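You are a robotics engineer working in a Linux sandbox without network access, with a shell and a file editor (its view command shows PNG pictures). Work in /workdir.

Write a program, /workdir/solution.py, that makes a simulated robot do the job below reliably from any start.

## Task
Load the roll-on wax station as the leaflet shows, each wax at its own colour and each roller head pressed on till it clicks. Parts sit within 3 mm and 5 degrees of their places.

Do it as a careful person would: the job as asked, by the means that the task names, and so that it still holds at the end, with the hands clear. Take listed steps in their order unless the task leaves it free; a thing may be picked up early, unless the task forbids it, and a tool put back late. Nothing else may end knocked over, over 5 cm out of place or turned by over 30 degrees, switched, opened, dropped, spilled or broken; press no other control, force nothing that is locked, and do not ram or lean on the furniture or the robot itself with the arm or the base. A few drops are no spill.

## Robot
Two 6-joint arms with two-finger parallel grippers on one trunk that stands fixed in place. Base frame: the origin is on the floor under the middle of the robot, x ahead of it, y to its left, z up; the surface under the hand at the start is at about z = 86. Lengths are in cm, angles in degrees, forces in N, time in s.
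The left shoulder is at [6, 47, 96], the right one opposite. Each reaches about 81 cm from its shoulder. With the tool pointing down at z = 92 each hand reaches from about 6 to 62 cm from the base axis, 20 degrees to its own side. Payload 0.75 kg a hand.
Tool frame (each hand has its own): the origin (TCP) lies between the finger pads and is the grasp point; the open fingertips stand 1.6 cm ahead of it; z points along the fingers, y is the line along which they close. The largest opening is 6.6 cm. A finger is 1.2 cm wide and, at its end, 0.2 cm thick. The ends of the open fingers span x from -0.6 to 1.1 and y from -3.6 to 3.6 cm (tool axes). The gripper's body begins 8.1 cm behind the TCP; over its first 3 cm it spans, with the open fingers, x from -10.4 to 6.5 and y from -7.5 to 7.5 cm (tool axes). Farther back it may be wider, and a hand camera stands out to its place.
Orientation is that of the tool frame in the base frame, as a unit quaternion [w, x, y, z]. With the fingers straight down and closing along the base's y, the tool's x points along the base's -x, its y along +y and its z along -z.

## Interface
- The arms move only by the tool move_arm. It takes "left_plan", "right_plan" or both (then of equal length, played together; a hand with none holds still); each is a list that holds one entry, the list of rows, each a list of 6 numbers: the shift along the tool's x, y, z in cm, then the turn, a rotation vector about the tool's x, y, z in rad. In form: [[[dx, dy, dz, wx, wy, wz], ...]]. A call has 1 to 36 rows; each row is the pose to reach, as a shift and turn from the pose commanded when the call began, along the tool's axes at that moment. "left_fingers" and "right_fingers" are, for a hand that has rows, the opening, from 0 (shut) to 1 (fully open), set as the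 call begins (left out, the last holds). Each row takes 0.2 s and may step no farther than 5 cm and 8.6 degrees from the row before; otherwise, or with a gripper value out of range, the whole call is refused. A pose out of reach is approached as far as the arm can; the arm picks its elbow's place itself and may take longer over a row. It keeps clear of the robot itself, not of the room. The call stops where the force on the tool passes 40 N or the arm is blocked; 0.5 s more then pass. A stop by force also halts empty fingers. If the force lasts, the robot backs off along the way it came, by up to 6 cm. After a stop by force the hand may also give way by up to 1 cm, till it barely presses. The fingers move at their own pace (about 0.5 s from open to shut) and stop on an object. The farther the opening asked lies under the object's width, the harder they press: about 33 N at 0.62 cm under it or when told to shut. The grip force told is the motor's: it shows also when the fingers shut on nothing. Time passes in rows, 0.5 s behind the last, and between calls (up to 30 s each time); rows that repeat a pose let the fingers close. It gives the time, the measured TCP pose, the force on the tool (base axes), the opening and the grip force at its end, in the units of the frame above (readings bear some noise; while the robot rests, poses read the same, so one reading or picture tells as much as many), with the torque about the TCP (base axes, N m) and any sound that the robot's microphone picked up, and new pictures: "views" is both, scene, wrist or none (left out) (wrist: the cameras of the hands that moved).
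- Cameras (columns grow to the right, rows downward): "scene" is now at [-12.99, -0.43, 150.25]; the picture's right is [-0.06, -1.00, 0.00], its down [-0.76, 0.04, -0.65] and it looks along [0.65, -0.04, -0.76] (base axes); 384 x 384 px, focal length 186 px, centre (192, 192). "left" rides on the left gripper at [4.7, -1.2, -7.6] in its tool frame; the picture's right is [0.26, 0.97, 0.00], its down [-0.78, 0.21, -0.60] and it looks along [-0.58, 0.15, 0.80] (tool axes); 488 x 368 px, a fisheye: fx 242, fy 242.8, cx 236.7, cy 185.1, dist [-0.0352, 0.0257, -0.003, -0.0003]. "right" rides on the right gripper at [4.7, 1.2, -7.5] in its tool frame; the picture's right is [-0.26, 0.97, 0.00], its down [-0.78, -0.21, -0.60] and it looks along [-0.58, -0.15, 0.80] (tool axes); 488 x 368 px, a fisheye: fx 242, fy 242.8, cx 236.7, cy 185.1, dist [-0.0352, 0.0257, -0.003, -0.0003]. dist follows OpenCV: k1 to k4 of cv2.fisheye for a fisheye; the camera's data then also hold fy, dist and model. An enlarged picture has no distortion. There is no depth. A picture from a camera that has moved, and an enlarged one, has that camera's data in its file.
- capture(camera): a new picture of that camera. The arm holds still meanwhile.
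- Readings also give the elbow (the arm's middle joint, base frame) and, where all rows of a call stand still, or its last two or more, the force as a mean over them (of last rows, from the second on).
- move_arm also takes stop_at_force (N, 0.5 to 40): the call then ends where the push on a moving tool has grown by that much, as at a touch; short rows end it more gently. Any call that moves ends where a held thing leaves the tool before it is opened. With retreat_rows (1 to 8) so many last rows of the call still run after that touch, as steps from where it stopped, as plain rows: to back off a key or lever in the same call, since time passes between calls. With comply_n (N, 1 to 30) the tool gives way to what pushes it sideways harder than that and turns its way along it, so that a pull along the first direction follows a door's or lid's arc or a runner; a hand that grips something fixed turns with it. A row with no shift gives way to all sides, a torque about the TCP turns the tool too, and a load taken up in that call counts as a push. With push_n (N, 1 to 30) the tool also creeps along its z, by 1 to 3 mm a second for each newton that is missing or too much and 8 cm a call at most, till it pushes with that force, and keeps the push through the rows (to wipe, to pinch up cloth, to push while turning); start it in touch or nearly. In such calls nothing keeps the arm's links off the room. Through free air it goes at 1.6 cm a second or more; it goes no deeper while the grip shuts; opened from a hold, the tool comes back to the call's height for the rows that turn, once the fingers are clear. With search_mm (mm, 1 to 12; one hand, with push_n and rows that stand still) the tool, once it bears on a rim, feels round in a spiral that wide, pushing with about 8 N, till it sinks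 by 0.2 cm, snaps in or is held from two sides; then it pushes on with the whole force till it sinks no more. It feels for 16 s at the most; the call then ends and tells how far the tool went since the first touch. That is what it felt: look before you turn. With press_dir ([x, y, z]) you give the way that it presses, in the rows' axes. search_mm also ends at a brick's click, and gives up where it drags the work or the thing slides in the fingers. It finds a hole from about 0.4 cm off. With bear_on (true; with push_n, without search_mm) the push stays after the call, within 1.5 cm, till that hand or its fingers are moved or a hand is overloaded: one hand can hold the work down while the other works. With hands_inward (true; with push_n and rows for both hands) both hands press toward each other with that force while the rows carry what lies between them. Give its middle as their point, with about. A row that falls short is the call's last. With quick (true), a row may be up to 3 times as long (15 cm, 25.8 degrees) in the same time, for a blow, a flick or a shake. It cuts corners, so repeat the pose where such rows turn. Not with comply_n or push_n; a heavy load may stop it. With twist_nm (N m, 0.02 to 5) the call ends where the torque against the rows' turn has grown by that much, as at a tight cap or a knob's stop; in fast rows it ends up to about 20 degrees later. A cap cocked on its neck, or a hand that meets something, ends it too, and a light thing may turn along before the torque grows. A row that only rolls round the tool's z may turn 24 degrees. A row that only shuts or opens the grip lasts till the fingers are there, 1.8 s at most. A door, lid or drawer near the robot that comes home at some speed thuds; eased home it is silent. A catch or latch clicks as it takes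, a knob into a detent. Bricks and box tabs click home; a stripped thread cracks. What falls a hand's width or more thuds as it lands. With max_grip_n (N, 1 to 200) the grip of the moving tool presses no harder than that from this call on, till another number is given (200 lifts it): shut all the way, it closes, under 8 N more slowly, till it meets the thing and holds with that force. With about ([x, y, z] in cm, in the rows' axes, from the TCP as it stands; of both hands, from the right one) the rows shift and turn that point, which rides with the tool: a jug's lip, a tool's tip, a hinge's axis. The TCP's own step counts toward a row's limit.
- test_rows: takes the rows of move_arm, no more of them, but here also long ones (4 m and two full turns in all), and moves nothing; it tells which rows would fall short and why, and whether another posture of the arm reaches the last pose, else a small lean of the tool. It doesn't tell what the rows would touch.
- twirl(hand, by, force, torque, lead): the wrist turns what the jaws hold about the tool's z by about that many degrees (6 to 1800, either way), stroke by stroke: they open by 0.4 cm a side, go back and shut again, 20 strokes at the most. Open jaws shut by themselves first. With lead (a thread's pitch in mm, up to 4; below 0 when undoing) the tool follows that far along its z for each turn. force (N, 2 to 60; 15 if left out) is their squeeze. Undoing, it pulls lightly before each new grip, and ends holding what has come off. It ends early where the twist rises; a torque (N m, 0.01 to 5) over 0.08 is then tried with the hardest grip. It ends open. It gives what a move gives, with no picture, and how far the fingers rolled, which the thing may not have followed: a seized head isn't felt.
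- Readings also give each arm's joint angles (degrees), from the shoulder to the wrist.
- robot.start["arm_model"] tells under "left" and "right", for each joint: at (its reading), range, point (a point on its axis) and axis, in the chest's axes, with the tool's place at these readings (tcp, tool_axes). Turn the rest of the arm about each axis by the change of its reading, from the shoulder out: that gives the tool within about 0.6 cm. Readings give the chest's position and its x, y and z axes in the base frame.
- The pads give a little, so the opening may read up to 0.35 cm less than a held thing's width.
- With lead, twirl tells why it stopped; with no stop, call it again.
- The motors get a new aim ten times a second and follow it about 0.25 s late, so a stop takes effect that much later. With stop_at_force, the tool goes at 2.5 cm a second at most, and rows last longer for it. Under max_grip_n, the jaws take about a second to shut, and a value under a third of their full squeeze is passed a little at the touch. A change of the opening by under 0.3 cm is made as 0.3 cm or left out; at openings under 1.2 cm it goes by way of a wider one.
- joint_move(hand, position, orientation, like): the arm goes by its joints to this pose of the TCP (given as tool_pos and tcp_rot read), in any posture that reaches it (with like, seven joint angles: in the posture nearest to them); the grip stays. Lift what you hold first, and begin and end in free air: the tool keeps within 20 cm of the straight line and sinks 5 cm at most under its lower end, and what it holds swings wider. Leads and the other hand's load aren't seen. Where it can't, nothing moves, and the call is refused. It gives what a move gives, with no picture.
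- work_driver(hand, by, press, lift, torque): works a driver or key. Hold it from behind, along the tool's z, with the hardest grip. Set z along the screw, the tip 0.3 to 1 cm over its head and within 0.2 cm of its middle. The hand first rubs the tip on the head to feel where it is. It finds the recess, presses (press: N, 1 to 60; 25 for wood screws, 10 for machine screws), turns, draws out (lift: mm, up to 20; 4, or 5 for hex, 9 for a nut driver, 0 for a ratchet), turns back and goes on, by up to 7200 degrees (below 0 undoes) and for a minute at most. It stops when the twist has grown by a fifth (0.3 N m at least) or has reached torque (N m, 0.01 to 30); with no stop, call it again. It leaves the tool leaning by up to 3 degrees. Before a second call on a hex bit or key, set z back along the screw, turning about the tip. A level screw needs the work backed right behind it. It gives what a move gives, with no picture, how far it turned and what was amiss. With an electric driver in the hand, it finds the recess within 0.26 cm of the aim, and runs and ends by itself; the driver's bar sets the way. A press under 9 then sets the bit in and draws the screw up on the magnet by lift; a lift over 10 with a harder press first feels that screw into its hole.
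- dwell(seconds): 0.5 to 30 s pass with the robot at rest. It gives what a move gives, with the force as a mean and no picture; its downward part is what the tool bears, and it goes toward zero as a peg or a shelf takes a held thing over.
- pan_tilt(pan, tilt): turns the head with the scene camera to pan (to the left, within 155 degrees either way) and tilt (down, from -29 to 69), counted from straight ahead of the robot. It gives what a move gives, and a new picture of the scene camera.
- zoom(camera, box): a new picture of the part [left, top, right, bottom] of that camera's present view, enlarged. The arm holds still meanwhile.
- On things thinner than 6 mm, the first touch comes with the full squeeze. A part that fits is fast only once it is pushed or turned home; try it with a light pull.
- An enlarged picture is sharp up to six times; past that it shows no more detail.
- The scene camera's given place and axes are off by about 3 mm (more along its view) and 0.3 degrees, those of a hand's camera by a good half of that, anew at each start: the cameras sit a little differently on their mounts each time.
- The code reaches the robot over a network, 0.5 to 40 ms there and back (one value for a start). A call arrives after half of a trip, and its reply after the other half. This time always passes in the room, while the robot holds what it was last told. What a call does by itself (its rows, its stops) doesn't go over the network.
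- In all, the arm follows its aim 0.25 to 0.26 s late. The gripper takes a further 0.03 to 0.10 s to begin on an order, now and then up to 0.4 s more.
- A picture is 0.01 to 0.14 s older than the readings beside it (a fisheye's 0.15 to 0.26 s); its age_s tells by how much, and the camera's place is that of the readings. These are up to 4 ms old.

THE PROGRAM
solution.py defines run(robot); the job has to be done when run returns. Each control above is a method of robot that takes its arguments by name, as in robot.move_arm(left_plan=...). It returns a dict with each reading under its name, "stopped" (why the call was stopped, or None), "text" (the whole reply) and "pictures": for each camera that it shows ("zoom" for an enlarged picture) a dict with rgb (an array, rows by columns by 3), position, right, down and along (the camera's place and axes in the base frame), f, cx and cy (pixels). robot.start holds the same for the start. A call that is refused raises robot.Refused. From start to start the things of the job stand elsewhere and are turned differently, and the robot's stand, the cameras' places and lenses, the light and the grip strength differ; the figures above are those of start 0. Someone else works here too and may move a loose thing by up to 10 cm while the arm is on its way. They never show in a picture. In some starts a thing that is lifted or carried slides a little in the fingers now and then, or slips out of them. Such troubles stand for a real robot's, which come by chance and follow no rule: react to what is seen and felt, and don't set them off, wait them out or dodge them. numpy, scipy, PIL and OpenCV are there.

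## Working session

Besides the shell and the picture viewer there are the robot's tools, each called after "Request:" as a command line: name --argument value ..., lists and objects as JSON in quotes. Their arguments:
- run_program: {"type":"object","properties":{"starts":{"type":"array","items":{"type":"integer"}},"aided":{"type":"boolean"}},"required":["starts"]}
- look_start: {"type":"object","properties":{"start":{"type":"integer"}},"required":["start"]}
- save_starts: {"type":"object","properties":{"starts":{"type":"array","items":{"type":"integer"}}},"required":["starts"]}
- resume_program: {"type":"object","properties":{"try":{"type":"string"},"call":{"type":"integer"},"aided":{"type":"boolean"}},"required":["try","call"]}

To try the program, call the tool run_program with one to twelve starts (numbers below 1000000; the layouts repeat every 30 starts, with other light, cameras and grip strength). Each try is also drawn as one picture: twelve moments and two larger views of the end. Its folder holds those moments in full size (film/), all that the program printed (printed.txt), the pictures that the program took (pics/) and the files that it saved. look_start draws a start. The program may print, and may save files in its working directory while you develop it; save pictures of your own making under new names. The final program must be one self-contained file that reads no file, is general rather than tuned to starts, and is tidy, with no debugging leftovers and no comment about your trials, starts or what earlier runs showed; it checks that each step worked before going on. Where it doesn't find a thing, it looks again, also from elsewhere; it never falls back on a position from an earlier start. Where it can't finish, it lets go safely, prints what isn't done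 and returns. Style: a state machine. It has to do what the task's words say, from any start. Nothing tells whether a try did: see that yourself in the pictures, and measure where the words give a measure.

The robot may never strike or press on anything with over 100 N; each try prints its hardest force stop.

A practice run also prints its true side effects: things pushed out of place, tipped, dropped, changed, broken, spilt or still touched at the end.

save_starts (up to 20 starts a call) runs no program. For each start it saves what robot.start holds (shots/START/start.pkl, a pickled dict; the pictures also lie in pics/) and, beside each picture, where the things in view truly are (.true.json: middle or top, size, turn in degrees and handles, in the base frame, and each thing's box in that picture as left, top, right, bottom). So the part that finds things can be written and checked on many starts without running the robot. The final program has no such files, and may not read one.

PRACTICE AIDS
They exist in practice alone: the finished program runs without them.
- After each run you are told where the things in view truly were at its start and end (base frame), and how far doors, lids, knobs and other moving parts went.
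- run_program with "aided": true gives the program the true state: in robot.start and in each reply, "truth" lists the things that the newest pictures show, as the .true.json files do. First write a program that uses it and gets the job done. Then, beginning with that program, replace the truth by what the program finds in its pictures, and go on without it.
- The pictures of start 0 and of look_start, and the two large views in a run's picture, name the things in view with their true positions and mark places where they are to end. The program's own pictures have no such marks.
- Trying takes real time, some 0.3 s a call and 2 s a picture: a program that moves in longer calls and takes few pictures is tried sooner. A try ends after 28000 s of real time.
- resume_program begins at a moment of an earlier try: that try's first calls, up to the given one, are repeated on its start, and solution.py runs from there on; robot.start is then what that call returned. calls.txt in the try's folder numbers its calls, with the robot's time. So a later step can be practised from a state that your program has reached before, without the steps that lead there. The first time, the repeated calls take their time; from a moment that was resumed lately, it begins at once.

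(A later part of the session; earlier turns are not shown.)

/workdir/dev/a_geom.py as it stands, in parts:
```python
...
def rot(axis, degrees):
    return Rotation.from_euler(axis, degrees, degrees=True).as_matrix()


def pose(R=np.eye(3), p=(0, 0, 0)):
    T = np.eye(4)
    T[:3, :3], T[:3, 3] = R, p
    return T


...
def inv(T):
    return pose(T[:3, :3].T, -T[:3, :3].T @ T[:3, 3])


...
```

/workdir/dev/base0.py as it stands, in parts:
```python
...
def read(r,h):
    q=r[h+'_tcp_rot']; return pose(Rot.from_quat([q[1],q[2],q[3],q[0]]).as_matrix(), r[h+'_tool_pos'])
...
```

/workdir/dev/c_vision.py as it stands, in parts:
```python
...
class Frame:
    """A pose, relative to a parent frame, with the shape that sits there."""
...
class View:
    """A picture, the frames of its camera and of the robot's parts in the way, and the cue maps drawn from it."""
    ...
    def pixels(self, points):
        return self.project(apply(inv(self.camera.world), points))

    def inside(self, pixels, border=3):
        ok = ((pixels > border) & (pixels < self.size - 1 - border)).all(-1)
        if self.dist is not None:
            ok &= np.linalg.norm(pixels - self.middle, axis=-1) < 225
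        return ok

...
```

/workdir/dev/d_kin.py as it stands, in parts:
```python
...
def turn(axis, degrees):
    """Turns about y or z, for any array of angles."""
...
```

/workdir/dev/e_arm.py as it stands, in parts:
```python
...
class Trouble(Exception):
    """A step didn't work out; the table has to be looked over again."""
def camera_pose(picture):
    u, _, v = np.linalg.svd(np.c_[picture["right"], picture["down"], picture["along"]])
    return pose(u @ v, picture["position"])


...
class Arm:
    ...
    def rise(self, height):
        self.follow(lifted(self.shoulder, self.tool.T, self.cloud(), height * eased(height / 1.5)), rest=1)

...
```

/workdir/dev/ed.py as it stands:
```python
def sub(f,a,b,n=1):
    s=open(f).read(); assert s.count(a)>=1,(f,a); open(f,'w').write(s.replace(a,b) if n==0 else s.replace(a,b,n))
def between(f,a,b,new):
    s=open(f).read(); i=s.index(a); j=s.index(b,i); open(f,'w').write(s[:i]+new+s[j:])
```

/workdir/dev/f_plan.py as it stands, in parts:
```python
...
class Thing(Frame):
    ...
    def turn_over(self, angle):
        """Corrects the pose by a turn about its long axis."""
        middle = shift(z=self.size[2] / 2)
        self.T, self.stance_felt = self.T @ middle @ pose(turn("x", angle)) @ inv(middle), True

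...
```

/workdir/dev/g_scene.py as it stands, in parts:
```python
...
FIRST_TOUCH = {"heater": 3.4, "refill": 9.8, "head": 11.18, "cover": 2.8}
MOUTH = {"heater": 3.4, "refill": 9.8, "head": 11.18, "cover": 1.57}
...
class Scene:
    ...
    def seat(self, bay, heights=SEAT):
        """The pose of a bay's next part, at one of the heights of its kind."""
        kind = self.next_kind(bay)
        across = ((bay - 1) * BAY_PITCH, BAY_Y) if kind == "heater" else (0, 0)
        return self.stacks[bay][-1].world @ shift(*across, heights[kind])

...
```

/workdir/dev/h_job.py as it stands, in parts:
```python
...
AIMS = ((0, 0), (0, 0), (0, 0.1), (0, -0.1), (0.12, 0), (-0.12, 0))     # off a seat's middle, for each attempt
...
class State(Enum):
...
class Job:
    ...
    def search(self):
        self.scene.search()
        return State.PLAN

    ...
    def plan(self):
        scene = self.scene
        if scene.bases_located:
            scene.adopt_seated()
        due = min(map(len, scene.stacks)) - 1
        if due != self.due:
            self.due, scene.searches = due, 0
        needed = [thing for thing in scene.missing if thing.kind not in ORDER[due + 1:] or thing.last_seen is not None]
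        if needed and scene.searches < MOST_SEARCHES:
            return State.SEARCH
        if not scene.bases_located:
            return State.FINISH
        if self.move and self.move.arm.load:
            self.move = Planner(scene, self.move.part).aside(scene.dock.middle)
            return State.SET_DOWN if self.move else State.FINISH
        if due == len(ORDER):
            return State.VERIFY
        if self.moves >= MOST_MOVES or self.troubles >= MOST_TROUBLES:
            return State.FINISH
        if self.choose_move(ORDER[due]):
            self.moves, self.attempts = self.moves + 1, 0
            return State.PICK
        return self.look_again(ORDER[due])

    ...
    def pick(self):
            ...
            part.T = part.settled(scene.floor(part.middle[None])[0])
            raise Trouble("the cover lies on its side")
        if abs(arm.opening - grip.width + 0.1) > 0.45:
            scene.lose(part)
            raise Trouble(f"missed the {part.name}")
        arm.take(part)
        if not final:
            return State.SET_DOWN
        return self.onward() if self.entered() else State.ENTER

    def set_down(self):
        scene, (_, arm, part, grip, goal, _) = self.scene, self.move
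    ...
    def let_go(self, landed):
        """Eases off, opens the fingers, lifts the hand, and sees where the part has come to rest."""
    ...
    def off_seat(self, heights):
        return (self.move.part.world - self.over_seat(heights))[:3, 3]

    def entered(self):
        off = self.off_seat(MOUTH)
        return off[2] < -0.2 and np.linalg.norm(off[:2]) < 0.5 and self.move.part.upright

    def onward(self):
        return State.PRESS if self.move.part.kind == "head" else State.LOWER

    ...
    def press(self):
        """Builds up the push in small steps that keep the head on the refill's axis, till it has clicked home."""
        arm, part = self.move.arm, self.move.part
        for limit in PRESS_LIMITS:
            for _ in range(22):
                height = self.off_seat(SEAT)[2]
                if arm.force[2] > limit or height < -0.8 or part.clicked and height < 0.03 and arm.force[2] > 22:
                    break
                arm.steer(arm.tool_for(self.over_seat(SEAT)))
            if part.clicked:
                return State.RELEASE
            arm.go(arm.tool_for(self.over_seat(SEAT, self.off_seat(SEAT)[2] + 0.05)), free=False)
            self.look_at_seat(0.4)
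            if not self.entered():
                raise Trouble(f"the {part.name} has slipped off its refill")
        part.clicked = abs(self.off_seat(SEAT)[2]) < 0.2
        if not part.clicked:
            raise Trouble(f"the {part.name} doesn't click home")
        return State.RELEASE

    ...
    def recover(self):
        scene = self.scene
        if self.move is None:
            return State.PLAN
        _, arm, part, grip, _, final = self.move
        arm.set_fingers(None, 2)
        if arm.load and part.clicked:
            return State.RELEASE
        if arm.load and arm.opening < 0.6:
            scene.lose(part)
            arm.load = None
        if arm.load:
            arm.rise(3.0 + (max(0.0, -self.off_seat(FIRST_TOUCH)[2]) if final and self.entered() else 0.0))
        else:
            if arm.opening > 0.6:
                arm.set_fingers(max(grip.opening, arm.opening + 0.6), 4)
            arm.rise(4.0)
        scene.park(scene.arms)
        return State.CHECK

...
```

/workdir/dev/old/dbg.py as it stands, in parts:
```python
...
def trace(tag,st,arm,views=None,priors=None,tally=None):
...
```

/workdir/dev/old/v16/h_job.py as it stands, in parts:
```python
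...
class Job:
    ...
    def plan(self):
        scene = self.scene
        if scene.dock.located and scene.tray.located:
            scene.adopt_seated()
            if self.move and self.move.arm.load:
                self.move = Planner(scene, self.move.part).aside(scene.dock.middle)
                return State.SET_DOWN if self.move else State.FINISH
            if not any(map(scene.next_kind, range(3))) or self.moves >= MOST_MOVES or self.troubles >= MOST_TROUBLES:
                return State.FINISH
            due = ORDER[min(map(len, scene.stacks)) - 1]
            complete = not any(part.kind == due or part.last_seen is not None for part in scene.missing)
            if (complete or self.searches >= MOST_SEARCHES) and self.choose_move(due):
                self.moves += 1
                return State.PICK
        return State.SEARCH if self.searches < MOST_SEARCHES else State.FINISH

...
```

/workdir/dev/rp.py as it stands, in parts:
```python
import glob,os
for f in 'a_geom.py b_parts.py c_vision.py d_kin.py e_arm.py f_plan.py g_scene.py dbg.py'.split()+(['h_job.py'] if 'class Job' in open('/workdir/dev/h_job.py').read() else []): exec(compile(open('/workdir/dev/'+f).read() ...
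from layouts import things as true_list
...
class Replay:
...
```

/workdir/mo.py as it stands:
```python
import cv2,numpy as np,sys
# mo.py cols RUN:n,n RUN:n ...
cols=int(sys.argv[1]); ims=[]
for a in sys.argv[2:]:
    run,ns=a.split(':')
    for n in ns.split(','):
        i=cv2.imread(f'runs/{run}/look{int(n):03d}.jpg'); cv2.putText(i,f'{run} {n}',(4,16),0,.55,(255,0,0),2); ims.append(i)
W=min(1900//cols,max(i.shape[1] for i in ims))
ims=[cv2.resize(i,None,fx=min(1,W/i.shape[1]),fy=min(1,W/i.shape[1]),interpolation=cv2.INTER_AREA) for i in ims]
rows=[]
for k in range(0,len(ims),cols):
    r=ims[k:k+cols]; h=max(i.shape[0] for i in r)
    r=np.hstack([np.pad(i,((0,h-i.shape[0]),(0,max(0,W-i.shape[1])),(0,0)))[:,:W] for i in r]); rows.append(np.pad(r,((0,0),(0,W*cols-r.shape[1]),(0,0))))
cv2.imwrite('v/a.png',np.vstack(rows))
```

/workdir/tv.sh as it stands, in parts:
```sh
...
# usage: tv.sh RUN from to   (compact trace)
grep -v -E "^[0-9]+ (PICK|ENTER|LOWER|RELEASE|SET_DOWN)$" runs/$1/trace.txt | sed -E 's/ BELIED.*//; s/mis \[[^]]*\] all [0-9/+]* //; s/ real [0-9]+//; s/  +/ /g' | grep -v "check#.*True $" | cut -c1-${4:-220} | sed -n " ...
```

```bash
cd /workdir/dev; python3 - <<'E'
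from ed import sub
sub('f_plan.py','pose(turn("x", angle)) @ inv(middle), True','pose(rot("x", angle)) @ inv(middle), True')
E
cd ..; cat runs/023_start125/trace.txt | sed -E 's/mis \[[^]]*\] all [0-9/+]* //; s/ real [0-9]+//; s/  +/ /g' | cut -c1-250 | awk '/MOVE honey head/{p=1} p{print}' | awk '/final/{p=1} p{print; n++} n>75{exit}'
```

```text
960 MOVE honey head [27.19 -3.66 87.8] left final [36.44 28.27 99.34] tilt 20 w 2.2 cost 1.7 call 652
960 PICK
979 check#123 True 
979 look#124 l | head [-.18 .33 .02][-0 -.2 .7] 147/170+107/118 | tool [-.06 .03 .03][.2 .6 -.4] 47/93+0/0
984 ENTER
998 check#125 True arefi:13/23 hhead:34/59 rhead:94/137 ahead:86/177
998 look#126 l | dock [.01 -.05 .01][-.1 .2 -.4] 83/89+122/126 | refill [.03 .01 .07][-0 -0 -.3] 38/43+60/62 | tool [-.1 -.06 -0][0 .4 .2] 20/64+37/64 | hold [-.11 .01 .03][.2 .4 -.1] 92/130+51/57
1001 look#127 l | dock [-.02 .01 0][-.1 .2 .1] 77/81+149/160 | refill [.02 .01 .05][-.1 -0 -.6] 15/22+39/43 | tool [-.01 .02 -.05][.1 -0 -.3] 25/64+29/54 | hold [-.03 .01 .04][-0 -.2 -.2] 90/130+40/52
1006 go [.1 .05 -.11 -.17 -.51 .2] F [2.6 -4.8 15.7] w 2.11
1006 ENTER
1007 look#128 l | dock [-.01 .01 -0][-.1 .2 -0] 77/80+158/173 | refill [.02 .02 .05][-.1 0 0] 24/34+17/43 | tool [.01 .03 -.04][.1 .1 .1] 24/64+35/58 | hold [.04 -.01 -.04][.2 .2 -.1] 86/130+20/52
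1011 go [.13 .02 -.04 .16 -.74 .1] F [4.3 -5 15.1] w 2.11
1011 ENTER
1012 look#129 l | dock [-.01 -.01 .01][-.1 .3 .1] 71/75+151/160 | refill [.02 .04 .06][-.2 -0 -.1] 10/21+16/43 | tool [.01 .03 -.02][0 -.1 -0] 26/64+34/54 | hold [.01 -0 -.01][0 .1 -0] 89/130+18/50
1017 go [.07 -.01 -.02 .1 -.06 -.05] F [.2 -1.3 10.2] w 2.11
1018 steer [.17 -.04 -.03 .11 -.47 -.11] F [2.1 -4 14.3] w 2.11
1018 ENTER
1019 look#130 l | dock [-0 -.01 .01][-.1 .2 -.1] 69/76+151/160 | refill [.02 .04 .06][-.3 0 0] 12/21+17/43 | tool [.01 .01 .02][0 -.1 0] 23/65+34/56 | hold [.01 -0 -.01][-.1 .2 -.1] 88/130+18/50
1025 go [.01 .04 -.07 -.04 -.48 .07] F [4.7 -4.8 14.7] w 2.11
1025 ENTER
1027 look#131 l | dock [-.01 -0 .01][-.1 .3 0] 63/73+152/160 | refill [.01 .06 .1][-.3 -.2 -.5] 9/22+17/44 | tool [-.03 .03 -.06][.2 .1 0] 22/64+38/56 | hold [.01 0 -0][.1 0 0] 90/130+18/50
1031 go [.04 -.13 -.03 -.18 -.41 .01] F [4.9 -6 10.9] w 2.11
1032 steer [.05 -.12 -.03 -.2 -.57 -.01] F [2.4 -3.3 11.3] w 2.11
1033 steer [.04 -.11 -.04 -.27 -.48 0] F [.9 -2.4 11.2] w 2.11
1034 steer [-.06 -.11 -.02 -.32 -.24 .13] F [-1.9 1.4 10.4] w 2.11
1034 steer [-.09 -.1 -.05 -.19 -.03 .24] F [-6.3 5.4 11.6] w 2.11
1034 ENTER
1036 look#132 l | dock [-0 0 -.01][-.2 .2 -.2] 66/73+143/160 | refill [.01 .04 .07][-.3 -.1 -.2] 21/35+16/43 | tool [.08 .08 -.18][.8 -.1 -.1] 22/64+32/56 | hold [-.02 .01 .01][.1 -0 .1] 91/130+19/50
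1042 go [.03 -.03 .16 -.16 -.22 -.12] F [2.7 -7.4 15.8] w 2.11
1042 ENTER
1042 TROUBLE Trouble("the honey head doesn't go in")
1042 RECOVER
1052 LOST honey refill [36.55 28.21 94.63]
1052 check#133 False hrefi:3/62 arefi:18/30 rhead:94/137 ahead:131/264
1052 SEARCH
1054 find#134 ('refill', 'heater') missing ['honey refill']
1060 down#135 right [.7 .9 -2.7 .5 .6 -1.7] 548/1001
1073 down#136 left [2.3 .6 -.7 -2.1 .7 1.6] 607/850
1073 find#137 ('heater', 'refill', 'head', 'cover') missing ['honey refill']
1112 down#138 right [.8 2.8 -6.2 .4 3 -1.6] 406/701
1124 down#139 left [1.7 .6 -.6 -1.9 .7 .7] 651/965
1124 find#140 ('heater', 'refill', 'head', 'cover') missing ['honey refill']
1124 SEARCH
1165 find#141 ('refill', 'heater') missing ['honey refill']
1208 down#142 right [1.3 .4 -1.6 -.3 -.1 -.9] 451/810
1220 down#143 left [.6 -1.1 .3 -.7 .5 -.4] 393/474
1220 find#144 ('heater', 'refill', 'head', 'cover') missing ['honey refill']
1261 down#145 right [2.6 -.1 -1.3 -1.7 -0 -.4] 121/127
1272 down#146 left [1.6 .7 -.6 -1.9 .6 .6] 648/935
1272 find#147 ('heater', 'refill', 'head', 'cover') missing ['honey refill']
1272 SET_DOWN
1310 REPLY 770 None {'heard': 'thud'}
1311 check#148 True 
1311 look#149 l | tool [.43 -.24 -.38][0 -.3 .1] 12/67+0/0 | hold [-.16 .03 .14][-0 3.9 .6] 101/129+0/0
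1315 go [.07 -.01 .3 .15 -.16 -.03] F [1.2 -1.2 4.5] w 2.11
1316 steer [.08 -.08 .25 -.17 -.23 .06] F [2.5 -6.1 9.3] w 2.11
1317 go [.09 -.09 .34 -.02 -.19 .06] F [-1.8 4.1 1.1] w 2.11
1320 look#150 l | head [.05 .1 0][-0 0 4.9] 142/168+0/10 | tool [.05 .03 .26][.1 .1 -0] 44/93+0/0
1320 check#151 True hhead:3/10
1320 SEARCH
1341 FOUND honey refill [52.74 12.47 87.11] up [-0 1 -0]
1341 find#152 ('refill', 'heater') missing []
1341 FINISH
```

```bash
cd /workdir; python3 mo.py 2 023_start125:124,126,127,128,132,133; grep -h " go \| steer " runs/023_start125/trace.txt | awk '$1>750 && $1<960' | grep -v "w 4" | head -40 | cut -c1-100
```

```text
791     go [.24 -.02 -.12 -.49 -.36 .27] F [-2.5 2.3 4.8] w 2.11
792     steer [.11 .08 -.15 -.28 -.08 .14] F [1.2 -1.3 7.8] w 2.11
792     steer [.1 .08 -.15 -.28 -.08 .14] F [2.4 -.6 11.8] w 2.11
793     steer [.14 .06 -.17 -.32 -.25 .08] F [3.2 .1 14.1] w 2.11
800     go [.05 -.02 -.33 -.19 -.04 -.02] F [2.3 -1.5 4.8] w 2.11
801     steer [.07 -.03 -.33 -.19 -.04 -.02] F [-.5 1.5 5.6] w 2.11
802     steer [.15 -.05 -.34 -.29 -.24 .19] F [4.8 -3.1 10] w 2.11
802     steer [.2 -.07 -.35 -.74 -.43 .16] F [4.5 -2.5 9.8] w 2.11
803     steer [.11 -.02 -.36 -.55 -.26 .28] F [2.8 -.6 10.7] w 2.11
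804     steer [-.04 -.01 -.4 0 .12 .11] F [-3.3 3.5 7.9] w 2.11
804     steer [-.02 -.01 -.41 .07 .03 .12] F [4.9 -2.4 16] w 2.11
805     steer [.02 -.04 -.42 -.02 -.04 .14] F [4.9 -2.6 16.7] w 2.11
806     steer [.13 -.06 -.49 -.26 -.4 -.2] F [6.4 -5.3 19.4] w 2.11
807     steer [.12 -.06 -.53 -.43 -.5 0] F [3.1 -1.1 18.3] w 2.11
808     steer [.04 -.03 -.69 -.35 -0 .07] F [3.5 -1.5 17.2] w 2.11
808     steer [0 -.01 -.83 -.13 .3 .11] F [2.2 1.4 15] w 2.11
809     steer [.02 -.02 -.85 -.07 .18 -.04] F [3.5 -.5 20.9] w 2.11
810     steer [.09 -.01 -.88 -.05 -.22 .04] F [5.8 -2.5 24.6] w 2.11
811     go [.06 -.02 -.8 .15 -.08 .09] F [-5 6 -6.6] w 2.11
848     go [-.05 .02 .29 .11 .15 -.04] F [.3 .7 5.3] w 2.11
849     steer [-.05 .03 .27 .2 .25 -.11] F [-1 -2.8 7.4] w 2.11
850     steer [.05 .13 .31 .44 0 -.15] F [0 .7 10.2] w 2.11
851     go [.04 .14 .32 .53 .07 -.06] F [-3 -4 -.3] w 2.11
892     go [.09 -0 -.14 -.34 -.12 .11] F [1.4 -.9 9.6] w 2.11
893     steer [.09 -.02 -.19 -.54 -.27 .06] F [5.6 -2.1 13.4] w 2.11
898     go [.01 -.05 -.18 -.5 -.04 -.02] F [-1 2.2 8.2] w 2.11
898     steer [.04 -.07 -.19 -.43 -.1 .15] F [-7.6 6.8 7.3] w 2.11
899     steer [.04 -.07 -.19 -.43 -.1 .15] F [1.4 1.2 13.2] w 2.11
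906     go [-.12 .02 -.18 -.31 -.25 -0] F [4.5 -2.1 8.5] w 2.11
907     steer [-.03 .01 -.18 -.51 -.39 -.06] F [3 -1.4 10.3] w 2.11
908     steer [-.03 0 -.19 -.65 -.36 .04] F [-2.9 2.1 7.7] w 2.11
908     steer [-.05 -.01 -.25 -.15 .2 .33] F [-3.6 4.3 8.3] w 2.11
909     steer [-.04 -.01 -.26 .01 .18 .32] F [3.5 0 15.1] w 2.11
910     steer [.01 -.03 -.3 -.04 -.16 .23] F [4.4 -1.3 19.4] w 2.11
911     steer [.01 -.03 -.36 -.05 -.22 -.09] F [3.9 -.4 21.1] w 2.11
911     steer [.01 -.02 -.4 -.09 -.39 -.15] F [4.4 -.8 22.5] w 2.11
912     steer [.02 -.03 -.39 -.25 -.37 -.14] F [-3.7 3 19] w 2.11
913     steer [.03 -.03 -.41 -.34 -.43 -.12] F [0 1.1 23.6] w 2.11
914     steer [.02 -.04 -.76 -.09 .2 -.08] F [1 -.8 20.4] w 2.11
914     steer [0 -.05 -.77 -.22 .38 -.1] F [4.6 -2.2 24.8] w 2.11
```

View /workdir/v/a.png

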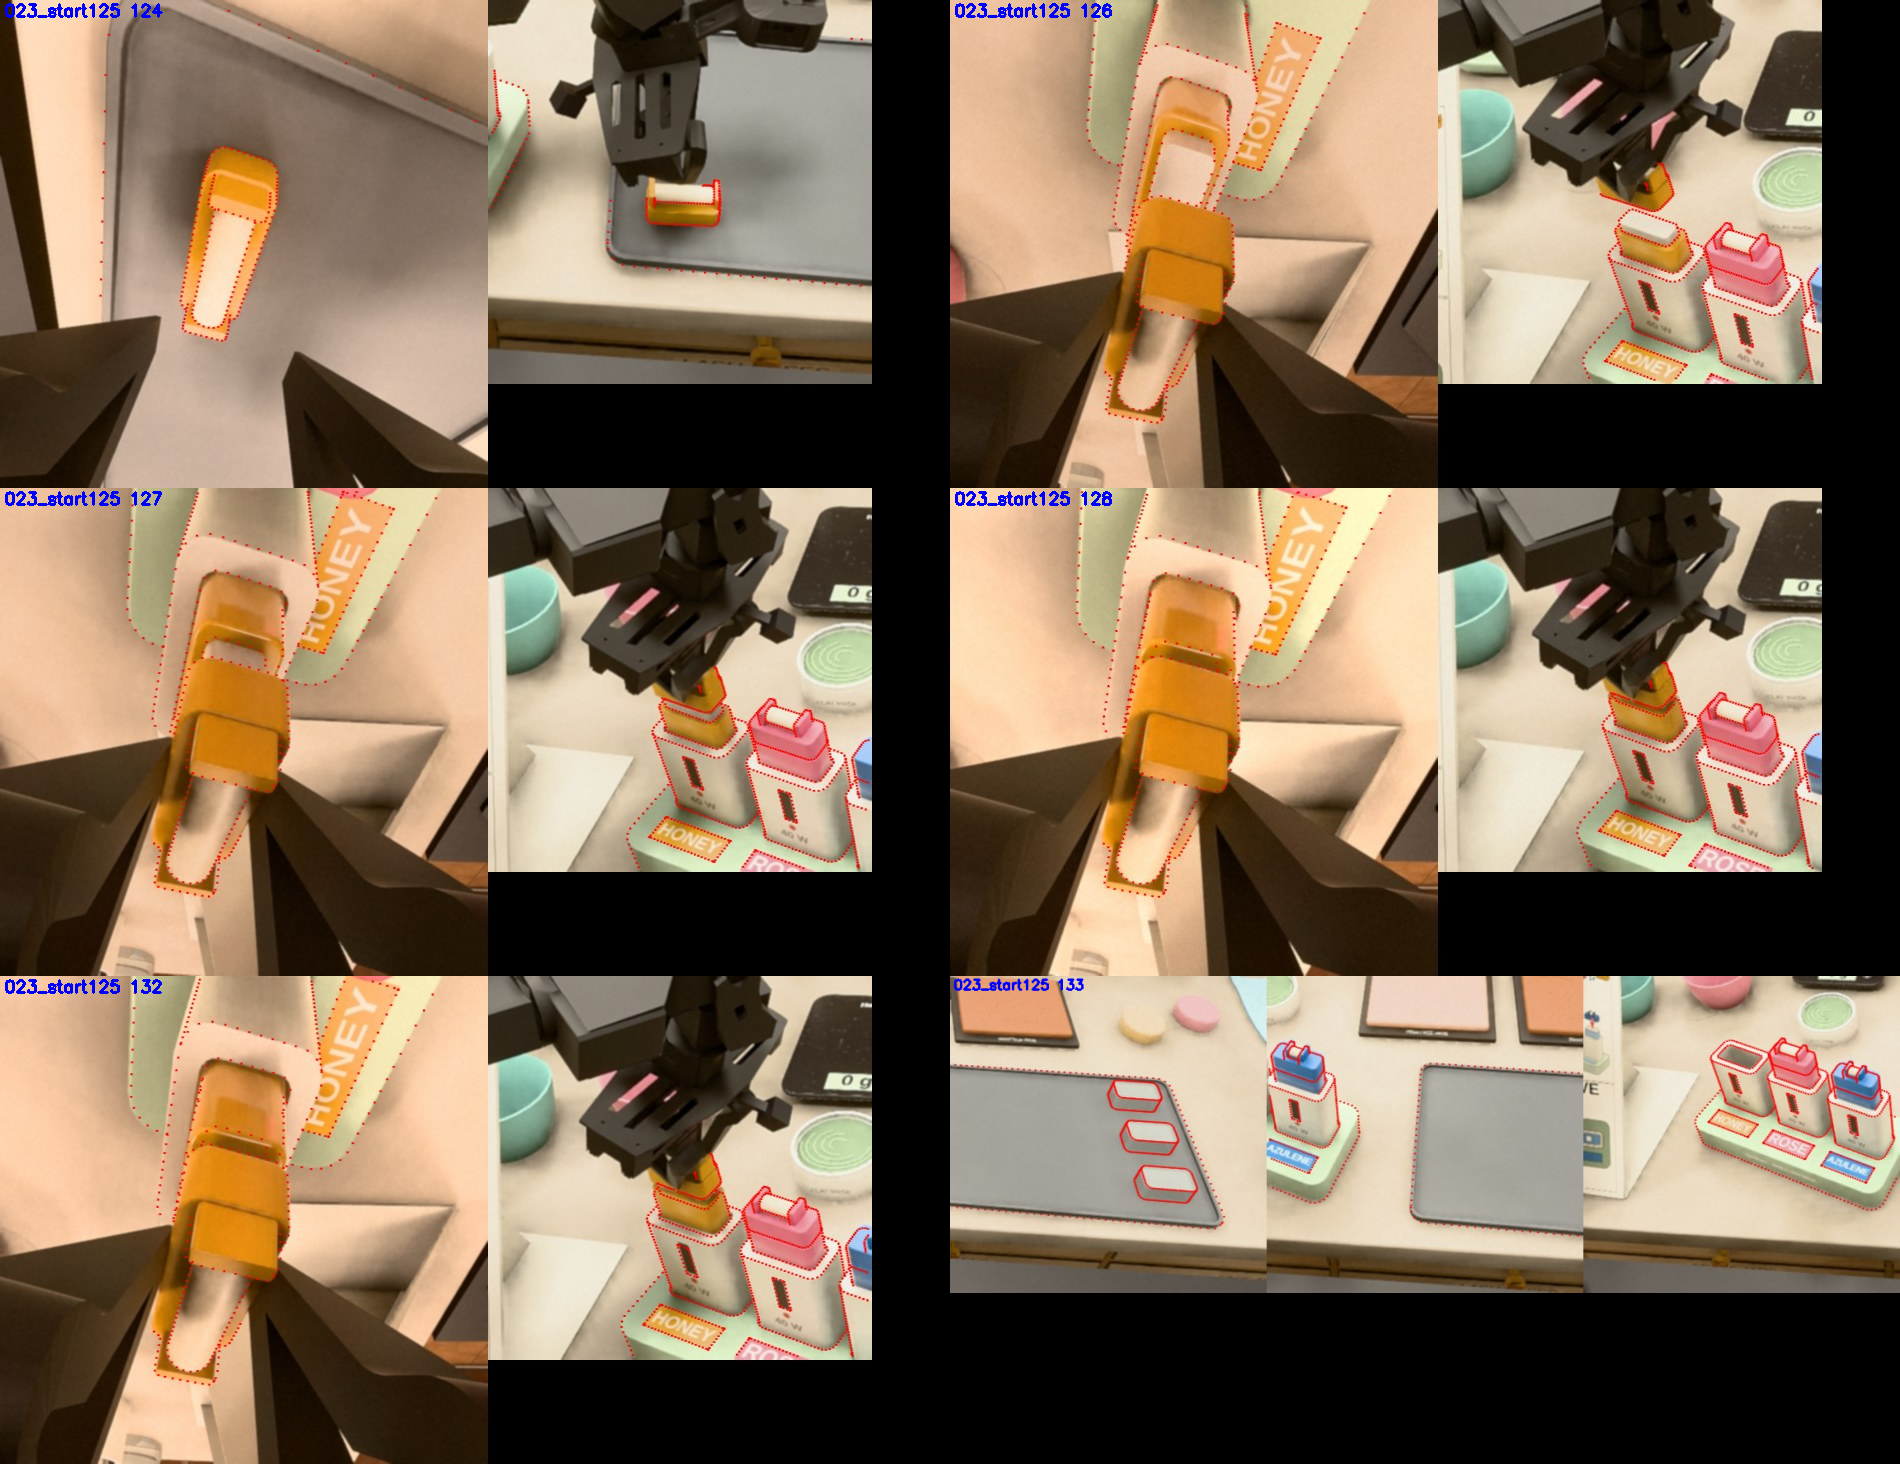

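```bash
cd /workdir; cat > dev/hs.py <<'E'
import glob,re,sys,numpy as np
rows=[]
for f in sorted(sum([glob.glob(f'runs/{r}_*/trace.txt') for r in sys.argv[1:]],[])):
    cur=None
    for l in open(f):
        m=re.search(r'MOVE (.*?) \[.*(final|to) ',l)
        if m:
            cur=dict(run=f.split('/')[1],name=m[1],att=[],press=[],st=None,tr=None) if 'head' in m[1] and m[2]=='final' else None
            if cur: rows.append(cur)
        if not cur: continue
        w=l.split()
        if w[1] in('ENTER','PRESS','RELEASE','RECOVER'):
            cur['st']=w[1]
            if w[1]=='ENTER': cur['att'].append([])
        if w[1]=='TROUBLE': cur['tr']=l[12:70]
        m=re.search(r'(go|steer) \[(.*?)\] F \[(.*?)\]',l)
        if m:
            v=list(map(float,m[2].split()))[:3]+[float(m[3].split()[2])]
            if cur['st']=='ENTER': cur['att'][-1].append(v)
            elif cur['st']=='PRESS' and m[1]=='steer': cur['press'].append(v)
rows=[r for r in rows if any(r['att'])]
print(len(rows),'heads; attempts',np.bincount([sum(map(bool,r['att'])) for r in rows]))
ok=[r for r in rows if r['press']]
home=np.array([r['press'][-1][2] for r in ok]); stall=np.array([[a for a in r['att'] if a][-1][-1][2] for r in ok]); F=np.array([max(p[3] for p in r['press']) for r in ok])
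for n,v in(('home',home),('stall',stall),('stall-home',stall-home),('F',F)): print(n,np.percentile(v,[0,2,10,50,90,98,100]).round(2))
for r in rows:
    A=[a for a in r['att'] if a]
    if len(A)>1: print(r['run'],r['name'][:4],' | '.join('%.2f %.2f z%.2f F%.0f'%tuple(a[-1]) for a in A),'home',r['press'][-1][2] if r['press'] else None,r['tr'] or '')
E
python3 dev/hs.py 016 017 018 019 020 021 023
```

```text
201 heads; attempts [  0 145  36   9   3   2   6]
home [-0.99 -0.95 -0.9  -0.84 -0.81 -0.8  -0.73]
stall [-0.44 -0.38 -0.33 -0.26 -0.21 -0.2  -0.2 ]
stall-home [0.47 0.48 0.52 0.59 0.63 0.67 0.72]
F [22.1  22.3  22.7  24.7  29.28 33.81 36.6 ]
017_start1 azul 0.30 -0.11 z-0.07 F12 | 0.05 -0.14 z-0.33 F13 home -0.91 
017_start15 azul 0.07 -0.01 z-0.07 F14 | -0.03 -0.11 z-0.24 F2 home -0.85 
017_start16 hone 0.08 0.08 z-0.19 F15 | 0.07 0.09 z-0.36 F13 home -0.84 
017_start17 rose 0.21 -0.02 z-0.08 F12 | -0.12 -0.04 z-0.11 F5 | -0.18 -0.14 z-0.26 F6 home -0.89 
017_start3 hone 0.14 0.04 z-0.14 F14 | 0.12 -0.03 z-0.16 F12 | 0.09 0.04 z-0.17 F12 | 0.18 0.02 z-0.18 F12 | 0.15 0.02 z-0.26 F14 home -0.93 
017_start8 hone 0.14 -0.11 z-0.15 F13 | -0.02 -0.08 z-0.25 F8 home -0.87 
018_start33 hone 0.06 0.01 z-0.19 F13 | 0.16 -0.11 z-0.12 F14 | 0.08 -0.08 z-0.12 F15 | 0.24 0.03 z-0.09 F15 | 0.10 0.04 z-0.10 F16 | 0.08 0.04 z-0.11 F17 home None Trouble("the honey head doesn't go in")

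018_start35 rose 0.13 -0.05 z-0.17 F13 | 0.07 -0.08 z-0.25 F16 home -0.87 
018_start38 hone 0.07 0.04 z-0.19 F15 | 0.06 -0.06 z-0.29 F12 home -0.85 
018_start38 rose 0.11 -0.05 z-0.15 F12 | 0.10 -0.18 z-0.28 F12 home -0.87 
018_start40 azul -0.00 0.03 z-0.18 F4 | 0.01 0.02 z-0.09 F12 | 0.15 -0.05 z-0.16 F12 | 0.01 -0.00 z-0.33 F12 home -0.99 
018_start41 hone 0.09 0.01 z-0.09 F16 | 0.09 -0.01 z-0.38 F6 home -0.93 
018_start45 azul 0.06 -0.03 z-0.05 F12 | 0.01 -0.01 z-0.28 F5 home -0.92 
018_start46 hone 0.10 0.02 z-0.11 F13 | 0.14 -0.05 z-0.29 F15 home -0.92 
018_start48 azul -0.06 -0.04 z-0.04 F2 | -0.04 -0.08 z-0.25 F9 home -0.88 
019_start49 hone 0.07 0.02 z-0.15 F13 | 0.13 -0.04 z-0.26 F14 home -0.8 
019_start60 rose 0.08 0.03 z-0.09 F12 | -0.03 0.04 z-0.36 F2 home -0.92 
019_start60 hone 0.01 0.00 z-0.18 F13 | -0.00 0.01 z-0.34 F1 home -0.95 
019_start66 rose 0.13 -0.07 z-0.09 F13 | -0.01 -0.01 z0.04 F12 | -0.05 -0.04 z-0.27 F12 home -0.85 
019_start67 azul 0.03 0.02 z-0.14 F7 | 0.01 -0.02 z-0.22 F6 home -0.9 
019_start67 rose -0.12 0.00 z-0.12 F2 | -0.08 -0.17 z-0.08 F6 | -0.16 -0.09 z-0.09 F7 | 0.05 -0.07 z-0.14 F11 | -0.11 -0.01 z-0.09 F4 | 0.08 -0.24 z-0.32 F8 home -0.84 
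019_start69 azul 0.06 -0.05 z-0.10 F14 | 0.03 -0.12 z-0.33 F12 home -0.83 
019_start73 azul 0.10 -0.05 z-0.15 F13 | 0.13 -0.03 z-0.13 F15 | -0.02 -0.01 z-0.25 F13 home -0.9 
019_start73 hone -0.06 0.05 z-0.11 F4 | 0.15 -0.00 z-0.16 F13 | -0.04 0.11 z-0.28 F15 home -0.83 
019_start74 hone 0.10 0.02 z-0.19 F15 | 0.03 -0.09 z-0.26 F13 home -0.83 
019_start74 rose 0.09 0.00 z-0.20 F12 | 0.18 0.02 z-0.00 F14 | 0.06 -0.02 z-0.28 F13 home -0.85 
019_start79 hone 0.07 -0.01 z-0.19 F12 | 0.05 -0.06 z-0.30 F14 home -0.82 
019_start79 azul 0.09 0.01 z-0.18 F14 | 0.10 -0.01 z-0.21 F13 home -0.87 
020_start100 azul -0.01 0.03 z-0.18 F1 | 0.04 -0.04 z-0.41 F14 home -0.95 
020_start102 azul 0.12 0.03 z-0.18 F13 | 0.06 -0.14 z-0.37 F14 home -0.93 
020_start106 hone 0.13 0.00 z-0.12 F13 | 0.10 -0.02 z-0.38 F13 home -0.85 
020_start92 rose 0.03 0.01 z-0.10 F-2 | 0.07 -0.02 z-0.19 F3 | -0.02 0.04 z-0.19 F8 | -0.03 -0.09 z-0.14 F3 | -0.13 0.04 z-0.28 F6 home -0.83 
020_start95 hone 0.12 -0.04 z-0.15 F13 | 0.02 -0.05 z-0.15 F12 | 0.22 0.00 z-0.13 F15 | -0.15 0.05 z-0.19 F9 | 0.03 -0.07 z-0.19 F14 | 0.06 0.07 z-0.21 F15 home -0.81 
020_start97 azul 0.02 0.01 z-0.17 F8 | 0.16 -0.01 z-0.27 F5 home -0.93 
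020_start97 rose -0.22 -0.00 z-0.18 F1 | -0.01 -0.06 z-0.11 F7 | -0.06 -0.01 z-0.11 F10 | 0.02 -0.07 z-0.21 F4 home -0.93 
020_start98 hone 0.15 -0.03 z-0.17 F12 | 0.02 0.01 z-0.21 F14 home -0.82 
021_start104 rose 0.12 0.03 z-0.20 F13 | 0.13 -0.02 z-0.06 F14 | 0.07 -0.01 z-0.19 F13 | 0.06 -0.14 z-0.29 F9 home -0.85 
021_start105 azul 0.06 -0.04 z-0.10 F14 | -0.03 0.00 z-0.26 F4 home -0.84 
021_start105 hone 0.05 0.02 z-0.17 F12 | 0.06 0.01 z-0.21 F14 home -0.82 
021_start109 azul 0.14 0.02 z-0.09 F12 | 0.09 0.01 z-0.15 F13 | 0.18 -0.08 z-0.21 F14 home -0.87 
021_start90 rose -0.07 0.01 z-0.09 F7 | 0.01 0.04 z-0.30 F8 home -0.9 
021_start90 azul 0.03 -0.06 z0.08 F2 | -0.00 -0.03 z-0.17 F-2 | 0.03 -0.07 z-0.33 F13 home -0.91 
021_start93 hone 0.11 0.05 z-0.12 F15 | 0.15 -0.01 z-0.02 F15 | -0.08 -0.03 z0.11 F18 | 0.27 -0.10 z-0.05 F13 | 0.09 -0.21 z0.03 F15 | 0.06 -0.13 z-0.00 F14 home None Trouble("the honey head doesn't go in")

021_start93 hone 0.20 0.09 z-0.05 F13 | 0.11 -0.01 z-0.00 F14 | -0.09 0.01 z0.08 F15 | 0.23 -0.03 z0.07 F14 | 0.04 0.08 z-0.13 F18 | 0.04 -0.13 z-0.04 F13 home None  Trouble("the honey head doesn't go in")

021_start99 azul 0.09 -0.03 z-0.18 F12 | 0.14 -0.08 z-0.36 F5 home -0.91 
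023_start103 hone -0.03 0.01 z-0.20 F13 | -0.12 0.02 z-0.17 F3 | 0.22 -0.01 z-0.24 F12 home -0.81 
023_start124 hone 0.14 -0.06 z-0.19 F13 | 0.10 -0.12 z-0.30 F12 home -0.9 
023_start124 rose 0.19 -0.13 z-0.14 F12 | 0.06 0.02 z-0.28 F8 home -0.8 
023_start125 azul 0.14 0.06 z-0.17 F14 | 0.11 -0.02 z-0.36 F11 home -0.88 
023_start125 rose 0.09 -0.02 z-0.19 F13 | 0.04 -0.07 z-0.19 F13 | -0.04 -0.01 z-0.26 F15 home -0.84 
023_start125 hone 0.10 0.05 z-0.11 F16 | 0.13 0.02 z-0.04 F15 | 0.17 -0.04 z-0.03 F14 | 0.01 0.04 z-0.07 F15 | -0.09 -0.10 z-0.05 F12 | 0.03 -0.03 z0.16 F16 home None  Trouble("the honey head doesn't go in")

023_start127 hone -0.10 0.02 z-0.15 F1 | -0.04 -0.03 z-0.32 F4 home -0.95 
023_start128 hone 0.05 -0.00 z-0.20 F12 | 0.05 -0.06 z-0.28 F13 home -0.89 
023_start130 azul 0.06 0.10 z-0.13 F-0 | 0.02 0.03 z-0.30 F10 home -0.82 
023_start131 hone 0.28 -0.18 z0.07 F14 | 0.01 0.02 z-0.20 F14 home -0.75 
023_start93 hone 0.06 0.09 z-0.13 F17 | 0.18 -0.01 z-0.28 F13 home -0.82 
```

```bash
cd /workdir/dev; python3 - <<'E'
from ed import sub, between
between('h_job.py','    def entered(self):','    def onward(self):','''    def entered(self):
        """Whether the part is in the mouth of its seat. A head sticks right at the mouth till it is pressed."""
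        part, off = self.move.part, self.off_seat(MOUTH)
        return off[2] < (0.1 if part.kind == "head" else -0.2) and np.linalg.norm(off[:2]) < 0.5 and part.upright

''')
sub('h_job.py','''        return self.onward() if self.entered() else State.ENTER

    def set_down''','''        self.attempts = int(self.entered())
        return self.onward() if self.attempts else State.ENTER

    def set_down''')
sub('h_job.py','''            if not self.entered():
                raise Trouble(f"the {part.name} has slipped off its refill")
''','''            if self.off_seat(MOUTH)[2] > -0.35 and self.attempts < len(AIMS):
                return State.ENTER
''')
sub('h_job.py','self.moves, self.attempts = self.moves + 1, 0','self.moves += 1')
sub('h_job.py','''        if arm.load:
            arm.rise(3.0 + (max(0.0, -self.off_seat(FIRST_TOUCH)[2]) if final and self.entered() else 0.0))
''','''        seated = arm.load and final and self.entered()
        if seated and part.kind == "head":      # lifted, it would take its refill along
            self.let_go(part.world)
        elif arm.load:
            arm.rise(3.0 + (max(0.0, -self.off_seat(FIRST_TOUCH)[2]) if seated else 0.0))
''')
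E
cd ..; for r in 122 130; do echo == $r; grep -v "steer\| go \|down#" runs/023_start$r/trace.txt | sed -E 's/mis \[[^]]*\] all [0-9/+]* //; s/ real [0-9]+//; s/  +/ /g' | cut -c1-150 | grep -v "check#.*True\|PICK$\|ENTER$\|LOWER$" | tail -24; done
```

```text
== 122
1657 find#189 ('refill', 'heater') missing []
1672 find#192 ('heater', 'refill', 'head', 'cover') missing ['cover']
1721 find#195 ('heater', 'refill', 'head', 'cover') missing ['cover']
1721 LOST cover [56.57 -17.39 87.54]
1721 SEARCH
1762 find#196 ('refill', 'heater') missing []
1778 FOUND cover [56.73 -19.56 87.44] up [0 -.01 -1]
1778 FOUND cover [54.72 5.71 87.01] up [0 -.56 .83]
1778 find#199 ('heater', 'refill', 'head', 'cover') missing []
1778 MOVE cover [54.72 5.71 87.01] left to [36.5 3.49 86.4] tilt 44 w 5.6 cost 9.2 call 998
1815 look#201 l | cover [.09 .79 2.41][142.3 -0 -5.6] 48/76+64/90
1818 look#202 l | cover [.1 .77 2.69][143.4 -0 -6.3] 78/127+0/0
1825 LOST cover [54.88 4.83 86.95]
1825 TROUBLE Trouble('missed the cover')
1825 RECOVER
1838 SEARCH
1840 find#204 ('refill', 'heater') missing []
1856 find#207 ('heater', 'refill', 'head', 'cover') missing ['cover']
1886 find#210 ('heater', 'refill', 'head', 'cover') missing ['cover']
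1886 SEARCH
1907 find#211 ('refill', 'heater') missing []
1927 find#214 ('heater', 'refill', 'head', 'cover') missing ['cover']
1978 find#217 ('heater', 'refill', 'head', 'cover') missing ['cover']
1978 FINISH
== 130
1339 look#178 l | dock [-.01 .02 .09][-.1 0 -0] 118/131+314/332 | refill [-.03 .02 .02][0 0 .7] 8/16+14/16 | tool [.05 -0 -0][0 .1 -.1] 8/95+23/70 | h
1350 RELEASE
1354 look#179 l | cover [-.05 .01 .04][-.7 .3 .3] 59/94+111/124 | tool [-.01 .01 -.01][-.3 -.1 -.1] 44/90+45/95 BELIED cover 47/138+0/0
1354 MOVE cover [45.87 -23.24 87.6] right to [38.75 -3.17 86.4] tilt 19 w 5.6 cost 6.4 call 956
1373 look#182 r | cover [-.06 -.01 .02][.1 .2 .6] 117/128+113/126 | tool [.05 -.15 .13][.7 .6 -.5] 51/86+93/96
1377 SET_DOWN
1381 DROP cover [46.05 -23.37 93.45] low 5.7 up [-.15 .01 .99]
1385 TROUBLE Trouble('dropped')
1385 RECOVER
1386 LOST cover [46.06 -23.37 93.45]
1397 SEARCH
1398 find#184 ('refill', 'heater') missing []
1413 find#187 ('heater', 'refill', 'head', 'cover') missing ['cover']
1443 find#190 ('heater', 'refill', 'head', 'cover') missing ['cover']
1443 SEARCH
1468 find#191 ('refill', 'heater') missing []
1486 FOUND cover [57.27 -10.72 87.51] up [0 -.01 -1]
1486 find#194 ('heater', 'refill', 'head', 'cover') missing []
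1486 LOST cover [57.27 -10.72 87.51]
1486 SEARCH
1530 find#195 ('refill', 'heater') missing []
1550 find#198 ('heater', 'refill', 'head', 'cover') missing ['cover']
1601 find#201 ('heater', 'refill', 'head', 'cover') missing ['cover']
1601 FINISH
```

```bash
cd /workdir; cat > dev/crop.py <<'E'
exec(open('rp.py').read())
# crop.py RUN:call-kind:x,y,z ...   crops round a point from the last pictures that show it
out=[]
for a in sys.argv[1:]:
    run,p=a.split(':'); p=np.array(eval(p),float); r=Replay(run); ims=[]
    for n,rep in r.log[::-1]:
        for c,pic in rep.get('pictures',{}).items():
            if 'file' not in pic or n=='pan_tilt': continue
            pic={**pic,'rgb':cv2.imread(pic['file'])[...,::-1]}; v=View(pic,Frame(camera_pose(pic))); px=v.pixels(p[None])
            if v.inside(px,25)[0] and len(ims)<6:
                s=int(9*v.f[0]/np.linalg.norm(p-v.camera.T[:3,3])); ims.append(cv2.resize(cv2.getRectSubPix(pic['rgb'][...,::-1].copy(),(2*s,2*s),tuple(px[0].astype(float))),(280,280),interpolation=cv2.INTER_CUBIC))
        if len(ims)>=6: break
    out.append(np.hstack(ims+[np.zeros((280,280,3),np.uint8)]*(6-len(ims))))
cv2.imwrite('../v/a.png',np.vstack(out))
E
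cd dev; OMP_NUM_THREADS=1 python3 crop.py 023_start122:43.8,-1.7,87.7 023_start122:55.8,-25,88 023_start130:47.1,-23.9,88.1 023_start132:35.3,-24.5,88 023_start132:46.6,-22,88.3; cat y6.py
```

```text
exec(open('rp.py').read())
import sys
sc,args=restore(sys.argv[1],'search',int(sys.argv[2]))
_fit=Scene.fit
def fit(s,views,t,start,sigma):
    c=_fit(s,views,t,start,sigma)
    if t.kind=='cover': print('  try',start[:3,3],'->',t.middle,'up',t.world[2,:3],c.astype(int).tolist(),'merit %.0f'%merit(c,.5),shown(c,.6))
    return c
Scene.fit=fit
_find=Scene.find
def find(s,views,t,hits):
    if t.kind=='cover': print('find',[tuple(h[:2,3].round().astype(int).tolist()) for h in hits[:12]])
    _find(s,views,t,hits)
Scene.find=find
try: sc.search()
except Done: pass
print([t.name for t in sc.missing])
```

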